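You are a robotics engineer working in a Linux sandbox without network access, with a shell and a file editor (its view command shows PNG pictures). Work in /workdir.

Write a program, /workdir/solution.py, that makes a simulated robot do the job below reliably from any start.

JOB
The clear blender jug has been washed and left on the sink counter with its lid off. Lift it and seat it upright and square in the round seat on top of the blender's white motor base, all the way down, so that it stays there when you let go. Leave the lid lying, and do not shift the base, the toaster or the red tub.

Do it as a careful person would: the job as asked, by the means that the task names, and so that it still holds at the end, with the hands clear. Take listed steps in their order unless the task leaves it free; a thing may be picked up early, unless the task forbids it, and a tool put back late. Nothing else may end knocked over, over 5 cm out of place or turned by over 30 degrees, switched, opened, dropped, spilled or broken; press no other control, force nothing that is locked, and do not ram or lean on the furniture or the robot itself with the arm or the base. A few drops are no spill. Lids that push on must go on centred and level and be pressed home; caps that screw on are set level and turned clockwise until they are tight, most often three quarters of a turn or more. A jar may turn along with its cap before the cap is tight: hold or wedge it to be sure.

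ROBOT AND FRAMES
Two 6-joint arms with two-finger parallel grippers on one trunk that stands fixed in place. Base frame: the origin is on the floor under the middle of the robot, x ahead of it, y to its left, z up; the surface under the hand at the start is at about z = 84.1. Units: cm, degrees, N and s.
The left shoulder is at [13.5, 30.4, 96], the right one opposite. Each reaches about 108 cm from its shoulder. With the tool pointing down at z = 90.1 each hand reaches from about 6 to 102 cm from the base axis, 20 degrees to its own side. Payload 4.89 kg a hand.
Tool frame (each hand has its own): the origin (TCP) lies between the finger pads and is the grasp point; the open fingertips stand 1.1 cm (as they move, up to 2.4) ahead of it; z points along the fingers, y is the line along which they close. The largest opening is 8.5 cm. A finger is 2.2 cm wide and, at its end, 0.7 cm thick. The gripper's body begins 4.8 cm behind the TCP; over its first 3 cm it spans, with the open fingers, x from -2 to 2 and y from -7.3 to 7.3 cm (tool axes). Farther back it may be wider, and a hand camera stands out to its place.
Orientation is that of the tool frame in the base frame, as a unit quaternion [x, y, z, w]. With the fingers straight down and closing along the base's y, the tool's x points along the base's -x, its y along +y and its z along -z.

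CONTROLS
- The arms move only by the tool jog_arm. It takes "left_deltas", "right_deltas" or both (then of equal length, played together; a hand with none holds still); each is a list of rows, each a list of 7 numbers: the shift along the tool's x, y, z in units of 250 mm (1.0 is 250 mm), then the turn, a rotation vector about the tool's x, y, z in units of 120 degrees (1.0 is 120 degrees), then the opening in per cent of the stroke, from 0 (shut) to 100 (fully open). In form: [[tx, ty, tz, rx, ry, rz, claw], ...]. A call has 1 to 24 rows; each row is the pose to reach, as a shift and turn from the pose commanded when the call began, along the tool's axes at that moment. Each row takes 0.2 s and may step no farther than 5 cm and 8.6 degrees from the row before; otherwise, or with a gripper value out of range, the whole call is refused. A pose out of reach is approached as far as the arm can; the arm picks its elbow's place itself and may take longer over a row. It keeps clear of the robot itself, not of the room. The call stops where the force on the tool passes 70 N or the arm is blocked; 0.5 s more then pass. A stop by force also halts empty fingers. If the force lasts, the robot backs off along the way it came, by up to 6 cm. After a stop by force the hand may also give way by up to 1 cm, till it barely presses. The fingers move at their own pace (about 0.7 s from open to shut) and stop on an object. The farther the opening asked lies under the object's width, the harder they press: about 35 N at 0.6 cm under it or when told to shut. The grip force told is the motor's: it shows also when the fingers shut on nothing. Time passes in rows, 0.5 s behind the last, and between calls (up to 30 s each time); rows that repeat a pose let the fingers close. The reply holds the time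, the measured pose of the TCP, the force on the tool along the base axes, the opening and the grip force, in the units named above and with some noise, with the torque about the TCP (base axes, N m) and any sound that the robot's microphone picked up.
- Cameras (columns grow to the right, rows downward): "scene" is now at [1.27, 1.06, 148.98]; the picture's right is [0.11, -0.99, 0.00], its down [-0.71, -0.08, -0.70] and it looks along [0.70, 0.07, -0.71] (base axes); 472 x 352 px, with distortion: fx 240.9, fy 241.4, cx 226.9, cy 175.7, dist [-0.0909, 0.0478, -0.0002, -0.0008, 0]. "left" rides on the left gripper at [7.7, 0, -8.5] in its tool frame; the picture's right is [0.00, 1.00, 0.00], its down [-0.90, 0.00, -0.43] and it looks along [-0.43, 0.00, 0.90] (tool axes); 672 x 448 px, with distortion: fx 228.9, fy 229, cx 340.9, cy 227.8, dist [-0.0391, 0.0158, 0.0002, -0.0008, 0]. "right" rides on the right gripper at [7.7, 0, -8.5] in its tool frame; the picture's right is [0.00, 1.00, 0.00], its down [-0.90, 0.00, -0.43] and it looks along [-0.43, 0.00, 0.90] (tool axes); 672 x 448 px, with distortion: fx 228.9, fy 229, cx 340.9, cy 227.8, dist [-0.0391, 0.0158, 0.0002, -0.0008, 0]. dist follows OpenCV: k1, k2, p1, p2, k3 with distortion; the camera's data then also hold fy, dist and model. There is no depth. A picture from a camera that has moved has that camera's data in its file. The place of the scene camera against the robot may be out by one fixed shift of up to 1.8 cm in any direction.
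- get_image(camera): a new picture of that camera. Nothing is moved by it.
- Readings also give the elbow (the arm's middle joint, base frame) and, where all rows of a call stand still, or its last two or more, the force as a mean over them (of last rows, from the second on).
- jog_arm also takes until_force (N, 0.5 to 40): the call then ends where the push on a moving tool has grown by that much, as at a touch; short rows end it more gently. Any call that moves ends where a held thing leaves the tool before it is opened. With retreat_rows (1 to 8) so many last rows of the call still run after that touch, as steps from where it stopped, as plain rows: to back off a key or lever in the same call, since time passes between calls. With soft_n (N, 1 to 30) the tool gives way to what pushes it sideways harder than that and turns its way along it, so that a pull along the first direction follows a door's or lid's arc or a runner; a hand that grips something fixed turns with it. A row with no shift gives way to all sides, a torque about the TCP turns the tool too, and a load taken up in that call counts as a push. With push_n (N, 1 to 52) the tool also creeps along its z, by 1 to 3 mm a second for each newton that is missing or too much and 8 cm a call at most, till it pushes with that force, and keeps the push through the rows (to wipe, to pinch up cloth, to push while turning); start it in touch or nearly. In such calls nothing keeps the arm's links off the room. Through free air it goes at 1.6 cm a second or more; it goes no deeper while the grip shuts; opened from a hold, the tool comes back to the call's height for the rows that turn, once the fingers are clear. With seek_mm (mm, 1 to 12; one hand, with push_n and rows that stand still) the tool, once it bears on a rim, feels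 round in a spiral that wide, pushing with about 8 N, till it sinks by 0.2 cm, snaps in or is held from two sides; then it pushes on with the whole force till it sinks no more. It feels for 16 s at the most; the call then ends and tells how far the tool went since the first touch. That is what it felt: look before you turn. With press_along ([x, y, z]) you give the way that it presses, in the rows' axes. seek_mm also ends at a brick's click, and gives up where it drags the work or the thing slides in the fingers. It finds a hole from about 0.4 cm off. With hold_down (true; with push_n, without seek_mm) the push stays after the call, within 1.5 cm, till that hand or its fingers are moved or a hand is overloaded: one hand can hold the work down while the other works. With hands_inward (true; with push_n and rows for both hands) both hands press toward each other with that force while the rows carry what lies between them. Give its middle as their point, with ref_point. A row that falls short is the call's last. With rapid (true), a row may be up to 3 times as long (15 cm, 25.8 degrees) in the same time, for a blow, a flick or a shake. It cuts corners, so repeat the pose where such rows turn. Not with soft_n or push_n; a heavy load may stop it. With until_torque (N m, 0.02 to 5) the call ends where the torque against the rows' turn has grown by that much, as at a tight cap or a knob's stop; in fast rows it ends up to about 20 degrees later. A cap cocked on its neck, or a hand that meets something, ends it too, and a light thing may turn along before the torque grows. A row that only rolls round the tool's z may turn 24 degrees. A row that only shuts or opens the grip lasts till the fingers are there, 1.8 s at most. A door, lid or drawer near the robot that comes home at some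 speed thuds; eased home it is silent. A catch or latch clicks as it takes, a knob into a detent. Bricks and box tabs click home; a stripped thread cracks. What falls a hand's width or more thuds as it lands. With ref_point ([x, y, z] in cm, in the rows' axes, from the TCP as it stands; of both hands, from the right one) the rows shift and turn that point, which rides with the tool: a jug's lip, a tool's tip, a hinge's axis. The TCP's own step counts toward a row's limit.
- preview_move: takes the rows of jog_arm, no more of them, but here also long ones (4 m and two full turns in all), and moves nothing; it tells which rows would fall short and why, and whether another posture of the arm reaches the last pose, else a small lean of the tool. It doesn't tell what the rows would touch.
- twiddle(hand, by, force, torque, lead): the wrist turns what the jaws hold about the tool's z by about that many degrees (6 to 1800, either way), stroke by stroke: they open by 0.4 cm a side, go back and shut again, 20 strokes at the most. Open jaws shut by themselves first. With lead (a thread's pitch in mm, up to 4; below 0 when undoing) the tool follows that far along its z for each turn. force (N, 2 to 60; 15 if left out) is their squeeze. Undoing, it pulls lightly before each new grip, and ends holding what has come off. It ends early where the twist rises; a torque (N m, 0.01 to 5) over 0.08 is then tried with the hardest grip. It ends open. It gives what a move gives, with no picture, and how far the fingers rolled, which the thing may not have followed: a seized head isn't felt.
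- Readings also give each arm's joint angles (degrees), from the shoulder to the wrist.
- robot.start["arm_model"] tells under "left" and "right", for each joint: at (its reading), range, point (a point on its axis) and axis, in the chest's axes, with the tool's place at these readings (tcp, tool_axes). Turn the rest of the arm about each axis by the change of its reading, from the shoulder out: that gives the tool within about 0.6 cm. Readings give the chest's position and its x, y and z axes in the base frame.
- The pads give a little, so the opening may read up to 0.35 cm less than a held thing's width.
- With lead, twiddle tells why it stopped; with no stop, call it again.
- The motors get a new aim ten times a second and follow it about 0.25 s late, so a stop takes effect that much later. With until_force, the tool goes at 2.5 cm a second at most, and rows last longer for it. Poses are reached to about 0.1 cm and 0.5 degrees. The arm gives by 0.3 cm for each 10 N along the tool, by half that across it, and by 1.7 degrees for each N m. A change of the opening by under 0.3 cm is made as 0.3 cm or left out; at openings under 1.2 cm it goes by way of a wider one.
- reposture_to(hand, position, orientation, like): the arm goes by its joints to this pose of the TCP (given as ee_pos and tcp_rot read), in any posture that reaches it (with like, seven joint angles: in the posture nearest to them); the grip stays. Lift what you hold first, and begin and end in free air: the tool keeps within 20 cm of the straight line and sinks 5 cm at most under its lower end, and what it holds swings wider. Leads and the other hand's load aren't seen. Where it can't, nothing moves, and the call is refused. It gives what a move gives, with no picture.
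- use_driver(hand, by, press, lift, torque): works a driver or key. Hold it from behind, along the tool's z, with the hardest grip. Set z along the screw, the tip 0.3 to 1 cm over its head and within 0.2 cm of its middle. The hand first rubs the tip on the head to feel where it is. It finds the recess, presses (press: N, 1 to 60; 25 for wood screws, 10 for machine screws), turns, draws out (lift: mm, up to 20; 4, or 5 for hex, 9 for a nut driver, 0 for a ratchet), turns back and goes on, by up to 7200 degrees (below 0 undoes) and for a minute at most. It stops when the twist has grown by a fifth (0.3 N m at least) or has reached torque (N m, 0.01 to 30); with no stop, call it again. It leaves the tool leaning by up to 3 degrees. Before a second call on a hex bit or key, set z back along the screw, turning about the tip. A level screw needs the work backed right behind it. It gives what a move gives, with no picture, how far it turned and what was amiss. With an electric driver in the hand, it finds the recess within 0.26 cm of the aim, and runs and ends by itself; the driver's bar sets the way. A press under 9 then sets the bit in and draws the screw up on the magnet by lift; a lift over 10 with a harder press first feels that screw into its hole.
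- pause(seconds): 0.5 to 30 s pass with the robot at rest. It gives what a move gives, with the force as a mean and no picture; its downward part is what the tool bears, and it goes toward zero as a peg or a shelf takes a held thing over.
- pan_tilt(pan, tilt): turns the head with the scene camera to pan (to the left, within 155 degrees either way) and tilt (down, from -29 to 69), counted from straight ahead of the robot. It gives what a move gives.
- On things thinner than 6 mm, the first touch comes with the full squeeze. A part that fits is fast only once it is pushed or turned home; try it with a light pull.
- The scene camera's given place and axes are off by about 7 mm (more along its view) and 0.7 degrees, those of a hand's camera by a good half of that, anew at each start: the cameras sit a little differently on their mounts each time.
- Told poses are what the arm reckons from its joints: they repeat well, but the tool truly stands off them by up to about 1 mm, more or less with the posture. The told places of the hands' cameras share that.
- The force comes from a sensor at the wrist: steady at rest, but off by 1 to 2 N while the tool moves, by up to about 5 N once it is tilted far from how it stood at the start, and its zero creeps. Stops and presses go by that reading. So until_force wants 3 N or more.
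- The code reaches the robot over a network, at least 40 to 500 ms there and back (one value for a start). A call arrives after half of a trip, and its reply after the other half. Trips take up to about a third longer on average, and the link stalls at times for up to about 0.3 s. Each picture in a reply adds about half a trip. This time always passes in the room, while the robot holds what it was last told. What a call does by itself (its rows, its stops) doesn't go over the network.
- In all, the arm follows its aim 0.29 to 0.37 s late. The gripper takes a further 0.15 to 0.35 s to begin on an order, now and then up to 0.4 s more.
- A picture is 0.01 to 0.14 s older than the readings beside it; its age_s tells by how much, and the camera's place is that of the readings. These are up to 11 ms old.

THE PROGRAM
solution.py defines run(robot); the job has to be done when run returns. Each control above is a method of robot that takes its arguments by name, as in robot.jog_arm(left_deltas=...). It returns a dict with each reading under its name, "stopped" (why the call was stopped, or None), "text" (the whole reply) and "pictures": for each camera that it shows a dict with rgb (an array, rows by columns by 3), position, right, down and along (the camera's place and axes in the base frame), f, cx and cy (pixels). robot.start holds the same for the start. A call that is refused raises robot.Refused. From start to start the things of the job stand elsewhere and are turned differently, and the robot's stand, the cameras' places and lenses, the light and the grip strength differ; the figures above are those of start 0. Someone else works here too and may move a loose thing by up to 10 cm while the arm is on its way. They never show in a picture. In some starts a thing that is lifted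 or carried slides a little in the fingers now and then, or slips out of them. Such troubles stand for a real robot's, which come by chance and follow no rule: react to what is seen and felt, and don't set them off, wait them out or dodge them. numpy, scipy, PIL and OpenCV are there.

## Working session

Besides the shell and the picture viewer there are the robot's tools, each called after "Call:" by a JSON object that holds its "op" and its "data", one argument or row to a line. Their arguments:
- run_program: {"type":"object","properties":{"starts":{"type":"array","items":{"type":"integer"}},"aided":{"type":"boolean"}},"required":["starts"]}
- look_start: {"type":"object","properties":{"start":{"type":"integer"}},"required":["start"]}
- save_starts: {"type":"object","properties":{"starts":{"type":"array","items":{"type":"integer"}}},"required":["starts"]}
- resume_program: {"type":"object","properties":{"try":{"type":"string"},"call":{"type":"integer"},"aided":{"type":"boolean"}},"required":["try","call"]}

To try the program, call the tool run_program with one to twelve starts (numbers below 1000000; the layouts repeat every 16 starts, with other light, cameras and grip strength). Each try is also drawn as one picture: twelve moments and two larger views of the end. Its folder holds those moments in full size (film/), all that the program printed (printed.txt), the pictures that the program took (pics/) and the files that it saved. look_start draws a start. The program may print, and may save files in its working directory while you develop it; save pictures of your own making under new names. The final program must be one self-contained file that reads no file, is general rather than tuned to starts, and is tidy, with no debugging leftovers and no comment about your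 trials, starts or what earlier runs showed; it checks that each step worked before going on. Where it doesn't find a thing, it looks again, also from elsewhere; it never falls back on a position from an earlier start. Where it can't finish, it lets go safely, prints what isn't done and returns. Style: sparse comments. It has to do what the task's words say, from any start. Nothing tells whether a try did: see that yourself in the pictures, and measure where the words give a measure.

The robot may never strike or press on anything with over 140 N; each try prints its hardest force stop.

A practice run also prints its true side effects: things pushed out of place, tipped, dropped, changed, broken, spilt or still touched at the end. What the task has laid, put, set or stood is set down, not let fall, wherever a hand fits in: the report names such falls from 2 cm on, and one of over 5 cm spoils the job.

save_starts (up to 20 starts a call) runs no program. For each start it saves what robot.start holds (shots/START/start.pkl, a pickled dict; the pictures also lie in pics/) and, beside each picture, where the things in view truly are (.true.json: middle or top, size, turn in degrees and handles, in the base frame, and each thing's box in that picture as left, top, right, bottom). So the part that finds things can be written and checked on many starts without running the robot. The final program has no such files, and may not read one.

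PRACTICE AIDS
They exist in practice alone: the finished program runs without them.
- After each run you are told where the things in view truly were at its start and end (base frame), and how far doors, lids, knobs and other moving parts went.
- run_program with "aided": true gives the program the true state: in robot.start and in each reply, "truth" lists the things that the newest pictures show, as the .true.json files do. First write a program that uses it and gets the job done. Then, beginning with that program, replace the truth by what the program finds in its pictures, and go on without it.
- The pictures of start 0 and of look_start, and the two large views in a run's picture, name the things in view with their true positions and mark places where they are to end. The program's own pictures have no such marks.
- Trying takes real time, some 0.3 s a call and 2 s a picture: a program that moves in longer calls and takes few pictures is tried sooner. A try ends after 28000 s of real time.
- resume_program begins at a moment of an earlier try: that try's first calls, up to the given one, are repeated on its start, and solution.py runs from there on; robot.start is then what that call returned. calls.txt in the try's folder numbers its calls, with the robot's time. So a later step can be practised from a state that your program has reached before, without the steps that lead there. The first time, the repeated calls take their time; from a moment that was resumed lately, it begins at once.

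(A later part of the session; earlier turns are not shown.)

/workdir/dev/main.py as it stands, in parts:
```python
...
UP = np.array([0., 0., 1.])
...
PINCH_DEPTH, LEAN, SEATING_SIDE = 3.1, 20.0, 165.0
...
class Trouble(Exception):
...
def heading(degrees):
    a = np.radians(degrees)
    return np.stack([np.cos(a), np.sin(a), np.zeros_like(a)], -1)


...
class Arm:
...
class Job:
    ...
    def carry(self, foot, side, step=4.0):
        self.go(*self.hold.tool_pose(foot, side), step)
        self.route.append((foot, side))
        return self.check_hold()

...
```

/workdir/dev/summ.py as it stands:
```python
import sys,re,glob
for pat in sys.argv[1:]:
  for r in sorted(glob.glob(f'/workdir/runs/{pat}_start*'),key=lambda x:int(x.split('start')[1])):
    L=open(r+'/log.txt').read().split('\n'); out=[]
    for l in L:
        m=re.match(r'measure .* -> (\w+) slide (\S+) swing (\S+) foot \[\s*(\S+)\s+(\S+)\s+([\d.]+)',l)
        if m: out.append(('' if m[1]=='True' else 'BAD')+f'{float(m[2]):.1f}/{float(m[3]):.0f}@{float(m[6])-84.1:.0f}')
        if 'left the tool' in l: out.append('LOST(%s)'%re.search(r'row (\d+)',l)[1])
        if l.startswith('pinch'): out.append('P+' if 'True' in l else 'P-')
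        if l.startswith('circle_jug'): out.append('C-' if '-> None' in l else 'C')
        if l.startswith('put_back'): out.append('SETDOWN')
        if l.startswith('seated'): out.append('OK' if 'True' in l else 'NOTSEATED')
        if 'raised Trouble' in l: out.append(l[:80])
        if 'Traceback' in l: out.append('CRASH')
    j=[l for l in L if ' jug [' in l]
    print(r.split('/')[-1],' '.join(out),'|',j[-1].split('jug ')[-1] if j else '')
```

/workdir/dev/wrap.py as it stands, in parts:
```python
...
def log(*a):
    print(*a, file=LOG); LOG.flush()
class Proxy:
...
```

Call:
{"op": "run_program", "data": {
  "starts": [9,28,29,30,31,32,33,34,35,36,37,38],
  "aided": true
}}

```text
start 9: the program ran to its end; ended at 99 s after 57 calls; force stops 0; side effects: none; picture: runs/012_start9/film.png
truly, at the start (base frame, cm): blender jug middle [50.8, 27.3, 94.9], turned -157.0 degrees; blender seat top [90.9, 56.5, 97.6], turned -25.0 degrees; blender plug middle [65.4, 62.3, 86.7], turned -9.0 degrees; blender cord middle [65.0, 54.7, 84.7]; toaster lever middle [75.0, 35.7, 96.0], slid to -0.0 (shut 0.0, open 6.8)
truly, at the end (base frame, cm): blender jug middle [90.1, 58.6, 108.4], turned 111.0 degrees; blender seat top [90.9, 56.5, 97.6], turned -25.0 degrees; toaster lever middle [75.0, 35.7, 96.0], slid to -0.0 (shut 0.0, open 6.8); toaster middle [77.6, 37.1, 92.6], turned -62.0 degrees; blender plug middle [65.4, 62.3, 86.7], turned -9.0 degrees; blender cord middle [65.0, 54.7, 84.7]; toaster cancel button middle [68.5, 35.6, 87.5], slid to -0.0 (shut 0.0, open 0.2); blender dial middle [87.1, 48.4, 89.6], turned to 0.0 degrees (shut 0.0, open 120.0); toaster browning dial middle [71.0, 30.2, 87.5], turned to 100.0 degrees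 (shut 0.0, open 250.0)
truly, parts that move: toaster lever slides from 0 (shut) to 68 (open) mm: -0 at the start, -0 to -0 on the way, -0 at the end; toaster browning dial turns from 0 (shut) to 250 (open) degrees: 100 at the start, 100 to 100 on the way, 100 at the end; blender dial turns from 0 (shut) to 120 (open) degrees: 0 at the start, 0 to 0 on the way, 0 at the end; toaster cancel button slides from 0 (shut) to 2 (open) mm: -0 at the start, -0 to -0 on the way, -0 at the end
The jug is seated on the base.

start 28: the program ran to its end; ended at 89 s after 55 calls; force stops 0; side effects: none; picture: runs/012_start28/film.png
truly, at the start (base frame, cm): blender jug middle [31.4, 13.6, 94.9], turned 37.0 degrees; blender seat top [70.9, 46.5, 97.6], turned -25.0 degrees; blender plug middle [45.4, 52.3, 86.7], turned -9.0 degrees; toaster lever middle [55.0, 25.7, 96.0], slid to -0.0 (shut 0.0, open 6.8); blender cord middle [45.0, 44.7, 84.7]; red tub lid middle [67.4, 7.0, 100.8], turned 0.0 degrees; toaster cancel button middle [48.5, 25.6, 87.5], slid to -0.0 (shut 0.0, open 0.2); toaster middle [57.6, 27.1, 92.6], turned -62.0 degrees; toaster browning dial middle [51.0, 20.2, 87.5], turned to 100.0 degrees (shut 0.0, open 250.0); red tub middle [67.4, 7.0, 92.4], turned 0.0 degrees; blender dial middle [67.1, 38.4, 89.6], turned to 0.0 degrees (shut 0.0, open 120.0)
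truly, at the end (base frame, cm): blender jug middle [71.5, 44.8, 108.4], turned -69.0 degrees; blender seat top [70.9, 46.5, 97.6], turned -25.0 degrees; toaster lever middle [55.0, 25.7, 96.0], slid to -0.0 (shut 0.0, open 6.8); tissue pack middle [41.5, -36.0, 87.9], turned -8.0 degrees; toaster middle [57.6, 27.1, 92.6], turned -62.0 degrees; blender plug middle [45.4, 52.3, 86.7], turned -9.0 degrees; blender cord middle [45.0, 44.7, 84.7]; toaster cancel button middle [48.5, 25.6, 87.5], slid to -0.0 (shut 0.0, open 0.2); blender dial middle [67.1, 38.4, 89.6], turned to 0.0 degrees (shut 0.0, open 120.0); toaster browning dial middle [51.0, 20.2, 87.5], turned to 100.0 degrees (shut 0.0, open 250.0)
truly, parts that move: toaster lever slides from 0 (shut) to 68 (open) mm: -0 at the start, -0 to -0 on the way, -0 at the end; toaster cancel button slides from 0 (shut) to 2 (open) mm: -0 at the start, -0 to -0 on the way, -0 at the end; toaster browning dial turns from 0 (shut) to 250 (open) degrees: 100 at the start, 100 to 100 on the way, 100 at the end; blender dial turns from 0 (shut) to 120 (open) degrees: 0 at the start, 0 to 0 on the way, 0 at the end
The jug is seated on the base.

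start 29: the program ran to its end; ended at 124 s after 79 calls; force stops 0; side effects: none; picture: runs/012_start29/film.png
truly, at the start (base frame, cm): blender jug middle [47.2, 27.4, 94.9], turned 114.0 degrees; blender seat top [90.9, 56.5, 97.6], turned -25.0 degrees
truly, at the end (base frame, cm): blender jug middle [91.2, 58.7, 108.4], turned 75.0 degrees; blender seat top [90.9, 56.5, 97.6], turned -25.0 degrees; toaster lever middle [75.0, 35.7, 96.0], slid to -0.0 (shut 0.0, open 6.8); toaster middle [77.6, 37.1, 92.6], turned -62.0 degrees; blender plug middle [65.4, 62.3, 86.7], turned -9.0 degrees; blender cord middle [65.0, 54.7, 84.7]; toaster cancel button middle [68.5, 35.6, 87.5], slid to -0.0 (shut 0.0, open 0.2); blender dial middle [87.1, 48.4, 89.6], turned to 0.0 degrees (shut 0.0, open 120.0); toaster browning dial middle [71.0, 30.2, 87.5], turned to 100.0 degrees (shut 0.0, open 250.0)
truly, parts that move: toaster lever slides from 0 (shut) to 68 (open) mm: -0 at the start, -0 to -0 on the way, -0 at the end; toaster browning dial turns from 0 (shut) to 250 (open) degrees: 100 at the start, 100 to 100 on the way, 100 at the end; blender dial turns from 0 (shut) to 120 (open) degrees: 0 at the start, 0 to 0 on the way, 0 at the end; toaster cancel button slides from 0 (shut) to 2 (open) mm: -0 at the start, -0 to -0 on the way, -0 at the end
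The jug is seated on the base.

start 30: the program ran to its end; ended at 91 s after 55 calls; force stops 0; side effects: none; picture: runs/012_start30/film.png
truly, at the start (base frame, cm): blender jug middle [52.2, 24.6, 94.9], turned 40.0 degrees; blender seat top [90.9, 56.5, 97.6], turned -25.0 degrees; toaster lever middle [75.0, 35.7, 96.0], slid to -0.0 (shut 0.0, open 6.8); toaster cancel button middle [68.5, 35.6, 87.5], slid to -0.0 (shut 0.0, open 0.2)
truly, at the end (base frame, cm): blender jug middle [91.5, 54.5, 108.4], turned -69.0 degrees; blender seat top [90.9, 56.5, 97.6], turned -25.0 degrees; toaster lever middle [75.0, 35.7, 96.0], slid to -0.0 (shut 0.0, open 6.8); toaster middle [77.6, 37.1, 92.6], turned -62.0 degrees; blender plug middle [65.4, 62.3, 86.7], turned -9.0 degrees; blender cord middle [65.0, 54.7, 84.7]; toaster cancel button middle [68.5, 35.6, 87.5], slid to -0.0 (shut 0.0, open 0.2); blender dial middle [87.1, 48.4, 89.6], turned to 0.0 degrees (shut 0.0, open 120.0); toaster browning dial middle [71.0, 30.2, 87.5], turned to 100.0 degrees (shut 0.0, open 250.0); blender middle [90.9, 56.4, 91.6], turned -25.0 degrees
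truly, parts that move: toaster lever slides from 0 (shut) to 68 (open) mm: -0 at the start, -0 to -0 on the way, -0 at the end; toaster cancel button slides from 0 (shut) to 2 (open) mm: -0 at the start, -0 to -0 on the way, -0 at the end; toaster browning dial turns from 0 (shut) to 250 (open) degrees: 100 at the start, 100 to 100 on the way, 100 at the end; blender dial turns from 0 (shut) to 120 (open) degrees: 0 at the start, 0 to 0 on the way, 0 at the end
The jug is seated on the base.

start 31: the program ran to its end; ended at 92 s after 59 calls; force stops 0; side effects: none; picture: runs/012_start31/film.png
truly, at the start (base frame, cm): blender jug middle [33.3, 11.7, 94.9], turned 124.0 degrees; blender seat top [70.9, 46.5, 97.6], turned -25.0 degrees; red tub lid middle [67.4, 7.0, 100.8], turned 0.0 degrees; toaster lever middle [55.0, 25.7, 96.0], slid to -0.0 (shut 0.0, open 6.8); blender plug middle [45.4, 52.3, 86.7], turned -9.0 degrees; blender cord middle [45.0, 44.7, 84.7]; toaster browning dial middle [51.0, 20.2, 87.5], turned to 100.0 degrees (shut 0.0, open 250.0)
truly, at the end (base frame, cm): blender jug middle [71.3, 48.7, 108.4], turned 75.0 degrees; blender seat top [70.9, 46.5, 97.6], turned -25.0 degrees; toaster lever middle [55.0, 25.7, 96.0], slid to -0.0 (shut 0.0, open 6.8); tissue pack middle [41.5, -36.0, 87.9], turned -8.0 degrees; toaster middle [57.6, 27.1, 92.6], turned -62.0 degrees; blender plug middle [45.4, 52.3, 86.7], turned -9.0 degrees; blender cord middle [45.0, 44.7, 84.7]; toaster cancel button middle [48.5, 25.6, 87.5], slid to -0.0 (shut 0.0, open 0.2); blender dial middle [67.1, 38.4, 89.6], turned to 0.0 degrees (shut 0.0, open 120.0); toaster browning dial middle [51.0, 20.2, 87.5], turned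 to 100.0 degrees (shut 0.0, open 250.0); blender middle [70.9, 46.4, 91.6], turned -25.0 degrees
truly, parts that move: toaster lever slides from 0 (shut) to 68 (open) mm: -0 at the start, -0 to -0 on the way, -0 at the end; toaster browning dial turns from 0 (shut) to 250 (open) degrees: 100 at the start, 100 to 100 on the way, 100 at the end; toaster cancel button slides from 0 (shut) to 2 (open) mm: -0 at the start, -0 to -0 on the way, -0 at the end; blender dial turns from 0 (shut) to 120 (open) degrees: 0 at the start, 0 to 0 on the way, 0 at the end
The jug is seated on the base.

start 32: the program ran to its end; ended at 99 s after 57 calls; force stops 0; side effects: none; picture: runs/012_start32/film.png
truly, at the start (base frame, cm): blender jug middle [36.4, 8.2, 94.9], turned -95.0 degrees; blender seat top [70.9, 46.5, 97.6], turned -25.0 degrees; toaster lever middle [55.0, 25.7, 96.0], slid to -0.0 (shut 0.0, open 6.8); red tub lid middle [67.4, 7.0, 100.8], turned 0.0 degrees; blender plug middle [45.4, 52.3, 86.7], turned -9.0 degrees; blender cord middle [45.0, 44.7, 84.7]; toaster middle [57.6, 27.1, 92.6], turned -62.0 degrees; toaster cancel button middle [48.5, 25.6, 87.5], slid to -0.0 (shut 0.0, open 0.2); toaster browning dial middle [51.0, 20.2, 87.5], turned to 100.0 degrees (shut 0.0, open 250.0); red tub middle [67.4, 7.0, 92.4], turned 0.0 degrees; blender dial middle [67.1, 38.4, 89.6], turned to 0.0 degrees (shut 0.0, open 120.0); blender middle [70.9, 46.4, 91.6], turned -25.0 degrees
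truly, at the end (base frame, cm): blender jug middle [69.1, 45.3, 108.4], turned -140.0 degrees; blender seat top [70.9, 46.5, 97.6], turned -25.0 degrees; toaster lever middle [55.0, 25.7, 96.0], slid to -0.0 (shut 0.0, open 6.8); tissue pack middle [41.5, -36.0, 87.9], turned -8.0 degrees; toaster middle [57.6, 27.1, 92.6], turned -62.0 degrees; blender plug middle [45.4, 52.3, 86.7], turned -9.0 degrees; blender cord middle [45.0, 44.7, 84.7]; toaster cancel button middle [48.5, 25.6, 87.5], slid to -0.0 (shut 0.0, open 0.2); blender dial middle [67.1, 38.4, 89.6], turned to 0.0 degrees (shut 0.0, open 120.0); toaster browning dial middle [51.0, 20.2, 87.5], turned to 100.0 degrees (shut 0.0, open 250.0); blender middle [70.9, 46.4, 91.6], turned -25.0 degrees
truly, parts that move: toaster lever slides from 0 (shut) to 68 (open) mm: -0 at the start, -0 to -0 on the way, -0 at the end; toaster cancel button slides from 0 (shut) to 2 (open) mm: -0 at the start, -0 to -0 on the way, -0 at the end; toaster browning dial turns from 0 (shut) to 250 (open) degrees: 100 at the start, 100 to 100 on the way, 100 at the end; blender dial turns from 0 (shut) to 120 (open) degrees: 0 at the start, 0 to 0 on the way, 0 at the end
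The jug is seated on the base.

start 33: the program ran to its end; ended at 88 s after 55 calls; force stops 0; side effects: none; picture: runs/012_start33/film.png
truly, at the start (base frame, cm): blender jug middle [47.0, 28.7, 94.9], turned -109.0 degrees; blender seat top [90.9, 61.5, 97.6], turned -25.0 degrees; toaster lever middle [75.0, 40.7, 96.0], slid to -0.0 (shut 0.0, open 6.8); toaster cancel button middle [68.5, 40.6, 87.5], slid to -0.0 (shut 0.0, open 0.2); blender cord middle [65.0, 59.7, 84.7]; toaster browning dial middle [71.0, 35.2, 87.5], turned to 100.0 degrees (shut 0.0, open 250.0); tissue pack middle [61.5, -21.0, 87.9], turned -8.0 degrees; blender plug middle [65.4, 67.3, 86.7], turned -9.0 degrees; toaster middle [77.6, 42.1, 92.6], turned -62.0 degrees
truly, at the end (base frame, cm): blender jug middle [89.1, 60.4, 108.4], turned -141.0 degrees; blender seat top [90.9, 61.5, 97.6], turned -25.0 degrees; toaster lever middle [75.0, 40.7, 96.0], slid to -0.0 (shut 0.0, open 6.8); toaster middle [77.6, 42.1, 92.6], turned -62.0 degrees; blender plug middle [65.4, 67.3, 86.7], turned -9.0 degrees; blender cord middle [65.0, 59.7, 84.7]; toaster cancel button middle [68.5, 40.6, 87.5], slid to -0.0 (shut 0.0, open 0.2); blender dial middle [87.1, 53.4, 89.6], turned to 0.0 degrees (shut 0.0, open 120.0); toaster browning dial middle [71.0, 35.2, 87.5], turned to 100.0 degrees (shut 0.0, open 250.0); blender middle [90.9, 61.4, 91.6], turned -25.0 degrees
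truly, parts that move: toaster lever slides from 0 (shut) to 68 (open) mm: -0 at the start, -0 to -0 on the way, -0 at the end; toaster cancel button slides from 0 (shut) to 2 (open) mm: -0 at the start, -0 to -0 on the way, -0 at the end; toaster browning dial turns from 0 (shut) to 250 (open) degrees: 100 at the start, 100 to 100 on the way, 100 at the end; blender dial turns from 0 (shut) to 120 (open) degrees: 0 at the start, 0 to 0 on the way, 0 at the end
The jug is seated on the base.

start 34: the program ran to its end; ended at 106 s after 53 calls; force stops 0; side effects: none; picture: runs/012_start34/film.png
truly, at the start (base frame, cm): blender jug middle [52.9, 31.8, 94.9], turned 88.0 degrees; blender seat top [90.9, 56.5, 97.6], turned -25.0 degrees
truly, at the end (base frame, cm): blender jug middle [91.4, 58.4, 108.4], turned 74.0 degrees; blender seat top [90.9, 56.5, 97.6], turned -25.0 degrees; toaster lever middle [75.0, 35.7, 96.0], slid to -0.0 (shut 0.0, open 6.8); toaster middle [77.6, 37.1, 92.6], turned -62.0 degrees; blender plug middle [65.4, 62.3, 86.7], turned -9.0 degrees; blender cord middle [65.0, 54.7, 84.7]; toaster cancel button middle [68.5, 35.6, 87.5], slid to -0.0 (shut 0.0, open 0.2); blender dial middle [87.1, 48.4, 89.6], turned to 0.0 degrees (shut 0.0, open 120.0); toaster browning dial middle [71.0, 30.2, 87.5], turned to 100.0 degrees (shut 0.0, open 250.0); blender middle [90.9, 56.4, 91.6], turned -25.0 degrees
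truly, parts that move: toaster lever slides from 0 (shut) to 68 (open) mm: -0 at the start, -0 to -0 on the way, -0 at the end; blender dial turns from 0 (shut) to 120 (open) degrees: 0 at the start, 0 to 0 on the way, 0 at the end; toaster browning dial turns from 0 (shut) to 250 (open) degrees: 100 at the start, 100 to 100 on the way, 100 at the end; toaster cancel button slides from 0 (shut) to 2 (open) mm: -0 at the start, -0 to -0 on the way, -0 at the end
The jug is seated on the base.

start 35: the program ran to its end; ended at 106 s after 57 calls; force stops 0; side effects: none; picture: runs/012_start35/film.png
truly, at the start (base frame, cm): blender jug middle [52.3, 20.5, 94.9], turned 48.0 degrees; blender seat top [90.9, 56.5, 97.6], turned -25.0 degrees; blender plug middle [65.4, 62.3, 86.7], turned -9.0 degrees; blender cord middle [65.0, 54.7, 84.7]; toaster lever middle [75.0, 35.7, 96.0], slid to -0.0 (shut 0.0, open 6.8); toaster cancel button middle [68.5, 35.6, 87.5], slid to -0.0 (shut 0.0, open 0.2); toaster middle [77.6, 37.1, 92.6], turned -62.0 degrees
truly, at the end (base frame, cm): blender jug middle [91.3, 58.6, 108.4], turned 74.0 degrees; blender seat top [90.9, 56.5, 97.6], turned -25.0 degrees; toaster lever middle [75.0, 35.7, 96.0], slid to -0.0 (shut 0.0, open 6.8); toaster middle [77.6, 37.1, 92.6], turned -62.0 degrees; blender plug middle [65.4, 62.3, 86.7], turned -9.0 degrees; blender cord middle [65.0, 54.7, 84.7]; toaster cancel button middle [68.5, 35.6, 87.5], slid to -0.0 (shut 0.0, open 0.2); blender dial middle [87.1, 48.4, 89.6], turned to 0.0 degrees (shut 0.0, open 120.0); toaster browning dial middle [71.0, 30.2, 87.5], turned to 100.0 degrees (shut 0.0, open 250.0); blender middle [90.9, 56.4, 91.6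], turned -25.0 degrees
truly, parts that move: toaster lever slides from 0 (shut) to 68 (open) mm: -0 at the start, -0 to -0 on the way, -0 at the end; toaster cancel button slides from 0 (shut) to 2 (open) mm: -0 at the start, -0 to -0 on the way, -0 at the end; blender dial turns from 0 (shut) to 120 (open) degrees: 0 at the start, 0 to 0 on the way, 0 at the end; toaster browning dial turns from 0 (shut) to 250 (open) degrees: 100 at the start, 100 to 100 on the way, 100 at the end
The jug is seated on the base.

start 36: the program ran to its end; ended at 100 s after 57 calls; force stops 0; side effects: none; picture: runs/012_start36/film.png
truly, at the start (base frame, cm): blender jug middle [33.8, 11.2, 94.9], turned 108.0 degrees; blender seat top [70.9, 46.5, 97.6], turned -25.0 degrees; toaster lever middle [55.0, 25.7, 96.0], slid to -0.0 (shut 0.0, open 6.8); blender plug middle [45.4, 52.3, 86.7], turned -9.0 degrees; blender cord middle [45.0, 44.7, 84.7]; toaster cancel button middle [48.5, 25.6, 87.5], slid to -0.0 (shut 0.0, open 0.2); toaster middle [57.6, 27.1, 92.6], turned -62.0 degrees; red tub lid middle [67.4, 7.0, 100.8], turned 0.0 degrees; toaster browning dial middle [51.0, 20.2, 87.5], turned to 100.0 degrees (shut 0.0, open 250.0); blender dial middle [67.1, 38.4, 89.6], turned to 0.0 degrees (shut 0.0, open 120.0); red tub middle [67.4, 7.0, 92.4], turned 0.0 degrees; blender middle [70.9, 46.4, 91.6], turned -25.0 degrees
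truly, at the end (base frame, cm): blender jug middle [71.1, 48.6, 108.4], turned 76.0 degrees; blender seat top [70.9, 46.5, 97.6], turned -25.0 degrees; toaster lever middle [55.0, 25.7, 96.0], slid to -0.0 (shut 0.0, open 6.8); tissue pack middle [41.5, -36.0, 87.9], turned -8.0 degrees; toaster middle [57.6, 27.1, 92.6], turned -62.0 degrees; blender plug middle [45.4, 52.3, 86.7], turned -9.0 degrees; blender cord middle [45.0, 44.7, 84.7]; toaster cancel button middle [48.5, 25.6, 87.5], slid to -0.0 (shut 0.0, open 0.2); blender dial middle [67.1, 38.4, 89.6], turned to 0.0 degrees (shut 0.0, open 120.0); toaster browning dial middle [51.0, 20.2, 87.5], turned to 100.0 degrees (shut 0.0, open 250.0)
truly, parts that move: toaster lever slides from 0 (shut) to 68 (open) mm: -0 at the start, -0 to -0 on the way, -0 at the end; toaster cancel button slides from 0 (shut) to 2 (open) mm: -0 at the start, -0 to -0 on the way, -0 at the end; toaster browning dial turns from 0 (shut) to 250 (open) degrees: 100 at the start, 100 to 100 on the way, 100 at the end; blender dial turns from 0 (shut) to 120 (open) degrees: 0 at the start, 0 to 0 on the way, 0 at the end
The jug is seated on the base.

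start 37: the program ran to its end; ended at 119 s after 77 calls; force stops 0; side effects: none; picture: runs/012_start37/film.png
truly, at the start (base frame, cm): blender jug middle [52.9, 29.9, 94.9], turned 90.0 degrees; blender seat top [90.9, 56.5, 97.6], turned -25.0 degrees; blender plug middle [65.4, 62.3, 86.7], turned -9.0 degrees; toaster lever middle [75.0, 35.7, 96.0], slid to -0.0 (shut 0.0, open 6.8); blender cord middle [65.0, 54.7, 84.7]
truly, at the end (base frame, cm): blender jug middle [91.3, 58.7, 108.4], turned 77.0 degrees; blender seat top [90.9, 56.5, 97.6], turned -25.0 degrees; toaster lever middle [75.0, 35.7, 96.0], slid to -0.0 (shut 0.0, open 6.8); toaster middle [77.6, 37.1, 92.6], turned -62.0 degrees; blender plug middle [65.4, 62.3, 86.7], turned -9.0 degrees; blender cord middle [65.0, 54.7, 84.7]; toaster cancel button middle [68.5, 35.6, 87.5], slid to -0.0 (shut 0.0, open 0.2); blender dial middle [87.1, 48.4, 89.6], turned to 0.0 degrees (shut 0.0, open 120.0); toaster browning dial middle [71.0, 30.2, 87.5], turned to 100.0 degrees (shut 0.0, open 250.0); blender middle [90.9, 56.4, 91.6], turned -25.0 degrees
truly, parts that move: toaster lever slides from 0 (shut) to 68 (open) mm: -0 at the start, -0 to -0 on the way, -0 at the end; blender dial turns from 0 (shut) to 120 (open) degrees: 0 at the start, 0 to 0 on the way, 0 at the end; toaster browning dial turns from 0 (shut) to 250 (open) degrees: 100 at the start, 100 to 100 on the way, 100 at the end; toaster cancel button slides from 0 (shut) to 2 (open) mm: -0 at the start, -0 to -0 on the way, -0 at the end
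The jug is seated on the base.

start 38: the program ran to its end; ended at 127 s after 70 calls; force stops 0; side effects: none; picture: runs/012_start38/film.png
truly, at the start (base frame, cm): blender jug middle [50.7, 19.0, 94.9], turned -69.0 degrees; blender seat top [90.9, 56.5, 97.6], turned -25.0 degrees; blender plug middle [65.4, 62.3, 86.7], turned -9.0 degrees; blender cord middle [65.0, 54.7, 84.7]; toaster lever middle [75.0, 35.7, 96.0], slid to -0.0 (shut 0.0, open 6.8)
truly, at the end (base frame, cm): blender jug middle [90.4, 54.6, 108.4], turned -106.0 degrees; blender seat top [90.9, 56.5, 97.6], turned -25.0 degrees; toaster lever middle [75.0, 35.7, 96.0], slid to -0.0 (shut 0.0, open 6.8); toaster middle [77.6, 37.1, 92.6], turned -62.0 degrees; blender plug middle [65.4, 62.3, 86.7], turned -9.0 degrees; blender cord middle [65.0, 54.7, 84.7]; toaster cancel button middle [68.5, 35.6, 87.5], slid to -0.0 (shut 0.0, open 0.2); blender dial middle [87.1, 48.4, 89.6], turned to 0.0 degrees (shut 0.0, open 120.0); toaster browning dial middle [71.0, 30.2, 87.5], turned to 100.0 degrees (shut 0.0, open 250.0); blender middle [90.9, 56.4, 91.6], turned -25.0 degrees
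truly, parts that move: toaster lever slides from 0 (shut) to 68 (open) mm: -0 at the start, -0 to -0 on the way, -0 at the end; toaster cancel button slides from 0 (shut) to 2 (open) mm: -0 at the start, -0 to -0 on the way, -0 at the end; blender dial turns from 0 (shut) to 120 (open) degrees: 0 at the start, 0 to 0 on the way, 0 at the end; toaster browning dial turns from 0 (shut) to 250 (open) degrees: 100 at the start, 100 to 100 on the way, 100 at the end
The jug is seated on the base.
```

```bash
cd /workdir && python dev/summ.py 012
```

```text
012_start9 C P+ 0.1/1@3 0.0/2@3 0.1/2@3 -0.0/2@3 0.3/1@3 0.4/1@3 0.4/1@20 0.6/1@20 1.2/1@18 1.1/1@16 1.1/1@13 OK | [90.87 56.59 97.65] yaw 111.0 tilt 0
012_start28 C P+ 0.3/0@3 0.2/0@3 0.1/1@3 0.1/0@3 0.0/1@3 -0.0/1@3 0.0/0@20 0.1/0@19 0.1/0@16 0.2/0@13 OK | [70.73 46.81 97.65] yaw -69.0 tilt 0
012_start29 C P+ -0.1/0@3 2.7/2@0 2.4/0@0 SETDOWN C P+ -0.1/1@3 -0.1/1@3 -0.1/1@3 -0.2/1@3 -0.2/1@3 -0.2/1@3 -0.1/1@20 0.1/1@19 0.2/1@16 -0.0/1@14 OK | [90.64 56.62 97.65] yaw 75.0 tilt 0
012_start30 C P+ -0.2/0@3 -0.1/1@3 -0.1/1@3 -0.1/0@3 -0.1/1@3 -0.3/0@3 -0.2/0@20 -0.1/0@19 -0.1/0@16 -0.0/0@14 OK | [90.73 56.51 97.65] yaw -69.0 tilt 0
012_start31 C P+ -0.2/0@3 -0.2/0@3 -0.2/0@3 -0.3/1@3 -0.2/0@3 -0.2/0@3 -0.2/0@3 -0.2/0@20 0.3/1@19 0.0/0@16 0.1/0@13 OK | [70.74 46.62 97.65] yaw 75.0 tilt 0
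012_start32 C P+ 0.0/1@3 0.1/1@3 0.1/1@3 0.1/1@3 0.2/1@3 0.1/1@3 0.1/1@3 0.1/1@20 1.7/1@17 1.6/1@16 1.5/1@13 OK | [70.75 46.68 97.65] yaw -140.0 tilt 0
012_start33 C P+ 0.2/1@3 0.3/1@3 0.2/0@3 0.2/0@3 0.3/1@3 0.3/0@3 0.5/1@20 0.5/1@18 0.4/1@16 0.3/1@13 OK | [90.77 61.75 97.65] yaw -141.0 tilt 0
012_start34 C P+ 0.1/1@3 0.1/1@3 0.1/1@3 0.1/1@3 -0.1/1@3 0.0/0@20 0.1/1@19 0.1/1@16 0.2/1@13 OK | [90.81 56.33 97.65] yaw 74.0 tilt 0
012_start35 C P+ 0.1/0@3 -0.0/1@3 0.0/1@3 0.0/1@3 0.1/1@3 0.0/1@3 -0.1/1@3 -0.1/1@20 0.1/1@19 0.1/1@16 -0.1/1@14 OK | [90.71 56.53 97.65] yaw 74.0 tilt 0
012_start36 C P+ -0.1/1@3 -0.1/1@3 -0.1/1@3 -0.1/1@3 -0.1/1@3 -0.1/0@3 -0.1/1@3 -0.1/0@20 0.0/1@19 0.1/1@16 0.1/0@13 OK | [70.58 46.51 97.65] yaw 76.0 tilt 0
012_start37 C P+ 0.1/1@3 3.0/4@-0 2.4/1@0 SETDOWN C P+ 0.0/1@3 0.1/1@3 0.0/1@3 0.0/1@3 0.0/1@3 0.1/0@20 0.3/0@19 0.0/0@16 0.1/0@14 OK | [90.82 56.61 97.65] yaw 77.0 tilt 0
012_start38 C P- C P+ 0.1/1@3 0.2/1@3 0.2/1@3 0.2/1@3 0.2/1@3 0.2/1@3 0.2/1@3 0.2/0@20 0.6/1@18 0.5/0@16 0.4/0@15 0.4/1@13 OK | [90.99 56.67 97.65] yaw -106.0 tilt 0
```

View /workdir/runs/012_start29/film.png

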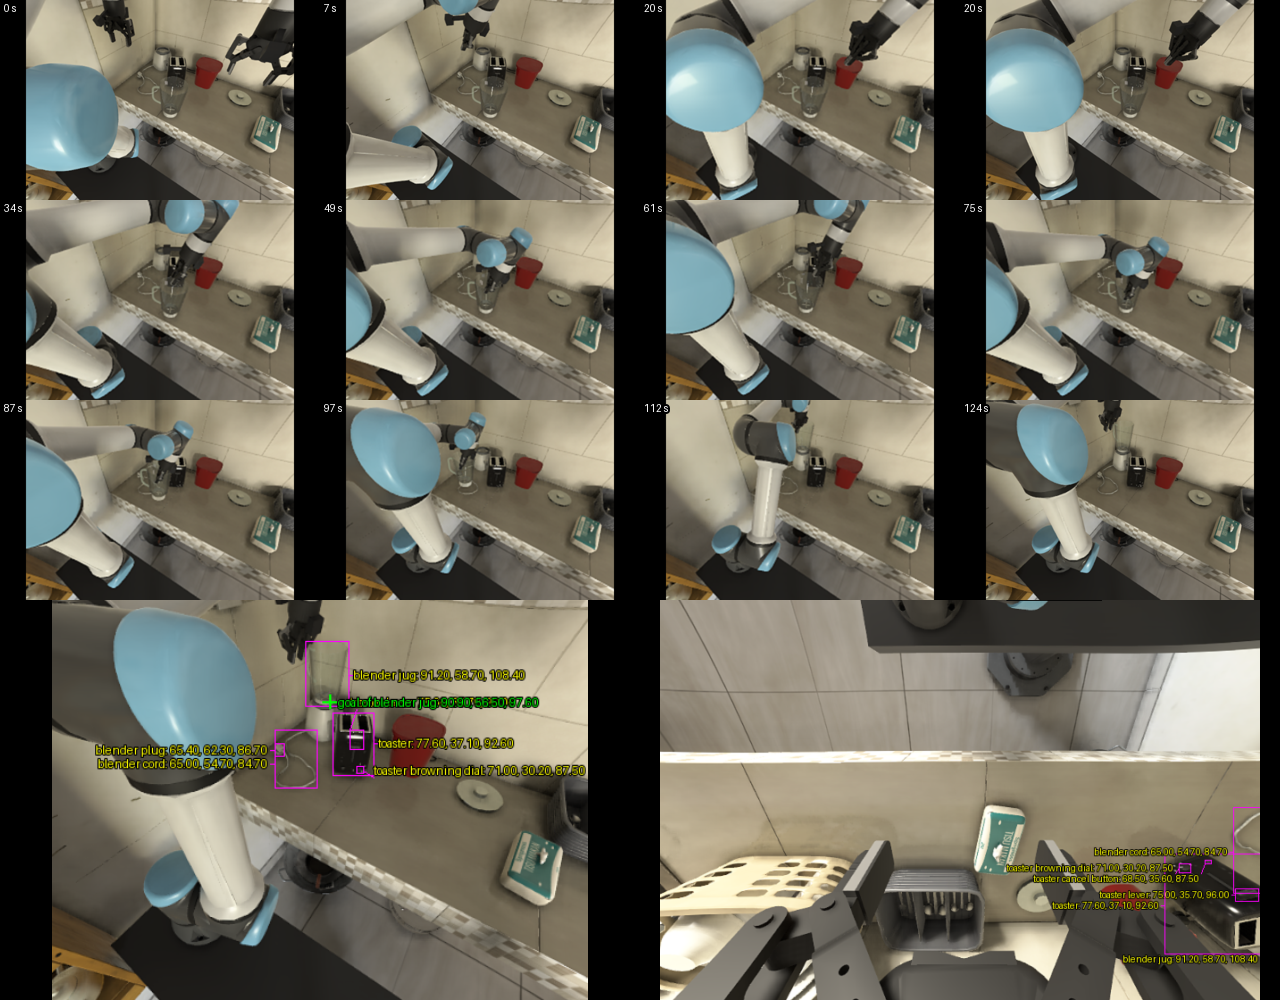

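```bash
cd /workdir && cat > dev/inject.py <<'EOF'

# ================= FAULT INJECTION (DEV ONLY)
def mode():
    return {37: 'off0.45', 40: 'off0.7', 124: 'off1.6', -109: 'blocked', 88: 'giveup', 48: 'off0.7'}.get(round(P.yaw0))
_insert = Job.insert
def insert(self):
    m = mode(); first = not getattr(self, 'tried', False); self.tried = True
    log('INJECT', m, first)
    if m.startswith('off') and first:
        self.seat = self.seat + float(m[3:]) * heading(P.yaw0 * 5.)
    if m == 'giveup':
        self.carry(self.seat + 3.8 * UP, SEATING_SIDE)
        raise Trouble('injected')
    return _insert(self)
Job.insert = insert
_feel = Arm.feel
def feel(self, position, axes=None):
    if mode() == 'blocked' and P.tag and P.tag[-1] == 'bring_to_base':
        P.k = getattr(P, 'k', 0) + 1
        if P.k == 2:
            _feel(self, (self.position + position) / 2, axes); log('INJECT blocked'); return True
    return _feel(self, position, axes)
Arm.feel = feel
_note = Proxy.note
def note(s, rep):
    _note(s, rep)
    if 'yaw0' not in vars(s) and 'blender jug' in s.T: s.yaw0 = s.T['blender jug']['yaw']; s.k = 0
Proxy.note = note
EOF
cat dev/main.py dev/wrap.py dev/inject.py > solution.py
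```

```text
(no output)
```

Call:
{"op": "run_program", "data": {
  "starts": [28,30,31,33,34,35],
  "aided": true
}}

```text
start 28: the program ran to its end; ended at 106 s after 73 calls; force stops 0; side effects: none; picture: runs/013_start28/film.png
truly, at the start (base frame, cm): blender jug middle [31.4, 13.6, 94.9], turned 37.0 degrees; blender seat top [70.9, 46.5, 97.6], turned -25.0 degrees; blender plug middle [45.4, 52.3, 86.7], turned -9.0 degrees; toaster lever middle [55.0, 25.7, 96.0], slid to -0.0 (shut 0.0, open 6.8); blender cord middle [45.0, 44.7, 84.7]; red tub lid middle [67.4, 7.0, 100.8], turned 0.0 degrees; toaster cancel button middle [48.5, 25.6, 87.5], slid to -0.0 (shut 0.0, open 0.2); toaster middle [57.6, 27.1, 92.6], turned -62.0 degrees; toaster browning dial middle [51.0, 20.2, 87.5], turned to 100.0 degrees (shut 0.0, open 250.0); red tub middle [67.4, 7.0, 92.4], turned 0.0 degrees; blender dial middle [67.1, 38.4, 89.6], turned to 0.0 degrees (shut 0.0, open 120.0)
truly, at the end (base frame, cm): blender jug middle [71.3, 44.6, 108.4], turned -68.0 degrees; blender seat top [70.9, 46.5, 97.6], turned -25.0 degrees; toaster lever middle [55.0, 25.7, 96.0], slid to -0.0 (shut 0.0, open 6.8); tissue pack middle [41.5, -36.0, 87.9], turned -8.0 degrees; toaster middle [57.6, 27.1, 92.6], turned -62.0 degrees; blender plug middle [45.4, 52.3, 86.7], turned -9.0 degrees; blender cord middle [45.0, 44.7, 84.7]; toaster cancel button middle [48.5, 25.6, 87.5], slid to -0.0 (shut 0.0, open 0.2); blender dial middle [67.1, 38.4, 89.6], turned to 0.0 degrees (shut 0.0, open 120.0); toaster browning dial middle [51.0, 20.2, 87.5], turned to 100.0 degrees (shut 0.0, open 250.0)
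truly, parts that move: toaster lever slides from 0 (shut) to 68 (open) mm: -0 at the start, -0 to -0 on the way, -0 at the end; toaster cancel button slides from 0 (shut) to 2 (open) mm: -0 at the start, -0 to -0 on the way, -0 at the end; toaster browning dial turns from 0 (shut) to 250 (open) degrees: 100 at the start, 100 to 100 on the way, 100 at the end; blender dial turns from 0 (shut) to 120 (open) degrees: 0 at the start, 0 to 0 on the way, 0 at the end
The jug is seated on the base.

start 30: the program ran to its end; ended at 142 s after 106 calls; force stops 0; side effects: none; picture: runs/013_start30/film.png
truly, at the start (base frame, cm): blender jug middle [52.2, 24.6, 94.9], turned 40.0 degrees; blender seat top [90.9, 56.5, 97.6], turned -25.0 degrees; toaster lever middle [75.0, 35.7, 96.0], slid to -0.0 (shut 0.0, open 6.8); toaster cancel button middle [68.5, 35.6, 87.5], slid to -0.0 (shut 0.0, open 0.2)
truly, at the end (base frame, cm): blender jug middle [91.4, 54.3, 108.4], turned -68.0 degrees; blender seat top [90.9, 56.5, 97.6], turned -25.0 degrees; toaster lever middle [75.0, 35.7, 96.0], slid to -0.0 (shut 0.0, open 6.8); toaster middle [77.6, 37.1, 92.6], turned -62.0 degrees; blender plug middle [65.4, 62.3, 86.7], turned -9.0 degrees; blender cord middle [65.0, 54.7, 84.7]; toaster cancel button middle [68.5, 35.6, 87.5], slid to -0.0 (shut 0.0, open 0.2); blender dial middle [87.1, 48.4, 89.6], turned to 0.0 degrees (shut 0.0, open 120.0); toaster browning dial middle [71.0, 30.2, 87.5], turned to 100.0 degrees (shut 0.0, open 250.0)
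truly, parts that move: toaster lever slides from 0 (shut) to 68 (open) mm: -0 at the start, -0 to -0 on the way, -0 at the end; toaster cancel button slides from 0 (shut) to 2 (open) mm: -0 at the start, -0 to -0 on the way, -0 at the end; toaster browning dial turns from 0 (shut) to 250 (open) degrees: 100 at the start, 100 to 100 on the way, 100 at the end; blender dial turns from 0 (shut) to 120 (open) degrees: 0 at the start, 0 to 0 on the way, 0 at the end
The jug is seated on the base.

start 31: the program ran to its end; ended at 259 s after 191 calls; force stops 0; side effects: none; picture: runs/013_start31/film.png
truly, at the start (base frame, cm): blender jug middle [33.3, 11.7, 94.9], turned 124.0 degrees; blender seat top [70.9, 46.5, 97.6], turned -25.0 degrees; red tub lid middle [67.4, 7.0, 100.8], turned 0.0 degrees; toaster lever middle [55.0, 25.7, 96.0], slid to -0.0 (shut 0.0, open 6.8); blender plug middle [45.4, 52.3, 86.7], turned -9.0 degrees; blender cord middle [45.0, 44.7, 84.7]; toaster browning dial middle [51.0, 20.2, 87.5], turned to 100.0 degrees (shut 0.0, open 250.0)
truly, at the end (base frame, cm): blender jug middle [71.3, 48.7, 108.4], turned 75.0 degrees; blender seat top [70.9, 46.5, 97.6], turned -25.0 degrees; toaster lever middle [55.0, 25.7, 96.0], slid to -0.0 (shut 0.0, open 6.8); tissue pack middle [41.5, -36.0, 87.9], turned -8.0 degrees; toaster middle [57.6, 27.1, 92.6], turned -62.0 degrees; blender plug middle [45.4, 52.3, 86.7], turned -9.0 degrees; blender cord middle [45.0, 44.7, 84.7]; toaster cancel button middle [48.5, 25.6, 87.5], slid to -0.0 (shut 0.0, open 0.2); blender dial middle [67.1, 38.4, 89.6], turned to 0.0 degrees (shut 0.0, open 120.0); toaster browning dial middle [51.0, 20.2, 87.5], turned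 to 100.0 degrees (shut 0.0, open 250.0); blender middle [70.9, 46.4, 91.6], turned -25.0 degrees
truly, parts that move: toaster lever slides from 0 (shut) to 68 (open) mm: -0 at the start, -0 to -0 on the way, -0 at the end; toaster browning dial turns from 0 (shut) to 250 (open) degrees: 100 at the start, 100 to 100 on the way, 100 at the end; toaster cancel button slides from 0 (shut) to 2 (open) mm: -0 at the start, -0 to -0 on the way, -0 at the end; blender dial turns from 0 (shut) to 120 (open) degrees: 0 at the start, 0 to 0 on the way, 0 at the end
The jug is seated on the base.

start 33: the program ran to its end; ended at 83 s after 56 calls; force stops 0; side effects: none; picture: runs/013_start33/film.png
truly, at the start (base frame, cm): blender jug middle [47.0, 28.7, 94.9], turned -109.0 degrees; blender seat top [90.9, 61.5, 97.6], turned -25.0 degrees; toaster lever middle [75.0, 40.7, 96.0], slid to -0.0 (shut 0.0, open 6.8); toaster cancel button middle [68.5, 40.6, 87.5], slid to -0.0 (shut 0.0, open 0.2); blender cord middle [65.0, 59.7, 84.7]; toaster browning dial middle [71.0, 35.2, 87.5], turned to 100.0 degrees (shut 0.0, open 250.0); tissue pack middle [61.5, -21.0, 87.9], turned -8.0 degrees; blender plug middle [65.4, 67.3, 86.7], turned -9.0 degrees; toaster middle [77.6, 42.1, 92.6], turned -62.0 degrees
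truly, at the end (base frame, cm): blender jug middle [89.3, 60.6, 108.4], turned -142.0 degrees; blender seat top [90.9, 61.5, 97.6], turned -25.0 degrees; toaster lever middle [75.0, 40.7, 96.0], slid to -0.0 (shut 0.0, open 6.8); toaster middle [77.6, 42.1, 92.6], turned -62.0 degrees; blender plug middle [65.4, 67.3, 86.7], turned -9.0 degrees; blender cord middle [65.0, 59.7, 84.7]; toaster cancel button middle [68.5, 40.6, 87.5], slid to -0.0 (shut 0.0, open 0.2); blender dial middle [87.1, 53.4, 89.6], turned to 0.0 degrees (shut 0.0, open 120.0); toaster browning dial middle [71.0, 35.2, 87.5], turned to 100.0 degrees (shut 0.0, open 250.0); blender middle [90.9, 61.4, 91.6], turned -25.0 degrees
truly, parts that move: toaster lever slides from 0 (shut) to 68 (open) mm: -0 at the start, -0 to -0 on the way, -0 at the end; toaster cancel button slides from 0 (shut) to 2 (open) mm: -0 at the start, -0 to -0 on the way, -0 at the end; toaster browning dial turns from 0 (shut) to 250 (open) degrees: 100 at the start, 100 to 100 on the way, 100 at the end; blender dial turns from 0 (shut) to 120 (open) degrees: 0 at the start, 0 to 0 on the way, 0 at the end
The jug is seated on the base.

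start 34: the program ran to its end; ended at 119 s after 61 calls; force stops 0; side effects: none; picture: runs/013_start34/film.png
truly, at the start (base frame, cm): blender jug middle [52.9, 31.8, 94.9], turned 88.0 degrees; blender seat top [90.9, 56.5, 97.6], turned -25.0 degrees
truly, at the end (base frame, cm): blender jug middle [54.0, 39.7, 94.9], turned 87.0 degrees; blender seat top [90.9, 56.5, 97.6], turned -25.0 degrees; toaster lever middle [75.0, 35.7, 96.0], slid to -0.0 (shut 0.0, open 6.8); toaster cancel button middle [68.5, 35.6, 87.5], slid to -0.0 (shut 0.0, open 0.2); toaster browning dial middle [71.0, 30.2, 87.5], turned to 100.0 degrees (shut 0.0, open 250.0); toaster middle [77.6, 37.1, 92.6], turned -62.0 degrees; blender cord middle [65.0, 54.7, 84.7]; blender plug middle [65.4, 62.3, 86.7], turned -9.0 degrees
truly, parts that move: toaster lever slides from 0 (shut) to 68 (open) mm: -0 at the start, -0 to -0 on the way, -0 at the end; blender dial turns from 0 (shut) to 120 (open) degrees: 0 at the start, 0 to 0 on the way, 0 at the end; toaster browning dial turns from 0 (shut) to 250 (open) degrees: 100 at the start, 100 to 100 on the way, 100 at the end; toaster cancel button slides from 0 (shut) to 2 (open) mm: -0 at the start, -0 to -0 on the way, -0 at the end
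Not done: the jug is not seated on the base (injected).

start 35: the program ran to its end; ended at 109 s after 60 calls; force stops 0; side effects: none; picture: runs/013_start35/film.png
truly, at the start (base frame, cm): blender jug middle [52.3, 20.5, 94.9], turned 48.0 degrees; blender seat top [90.9, 56.5, 97.6], turned -25.0 degrees; blender plug middle [65.4, 62.3, 86.7], turned -9.0 degrees; blender cord middle [65.0, 54.7, 84.7]; toaster lever middle [75.0, 35.7, 96.0], slid to -0.0 (shut 0.0, open 6.8); toaster cancel button middle [68.5, 35.6, 87.5], slid to -0.0 (shut 0.0, open 0.2); toaster middle [77.6, 37.1, 92.6], turned -62.0 degrees
truly, at the end (base frame, cm): blender jug middle [91.2, 58.4, 108.4], turned 76.0 degrees; blender seat top [90.9, 56.5, 97.6], turned -25.0 degrees; toaster lever middle [75.0, 35.7, 96.0], slid to -0.0 (shut 0.0, open 6.8); toaster middle [77.6, 37.1, 92.6], turned -62.0 degrees; blender plug middle [65.4, 62.3, 86.7], turned -9.0 degrees; toaster cancel button middle [68.5, 35.6, 87.5], slid to -0.0 (shut 0.0, open 0.2); blender cord middle [65.0, 54.7, 84.7]; blender dial middle [87.1, 48.4, 89.6], turned to 0.0 degrees (shut 0.0, open 120.0); toaster browning dial middle [71.0, 30.2, 87.5], turned to 100.0 degrees (shut 0.0, open 250.0)
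truly, parts that move: toaster lever slides from 0 (shut) to 68 (open) mm: -0 at the start, -0 to -0 on the way, -0 at the end; toaster cancel button slides from 0 (shut) to 2 (open) mm: -0 at the start, -0 to -0 on the way, -0 at the end; blender dial turns from 0 (shut) to 120 (open) degrees: 0 at the start, 0 to 0 on the way, 0 at the end; toaster browning dial turns from 0 (shut) to 250 (open) degrees: 100 at the start, 100 to 100 on the way, 100 at the end
The jug is seated on the base.
```

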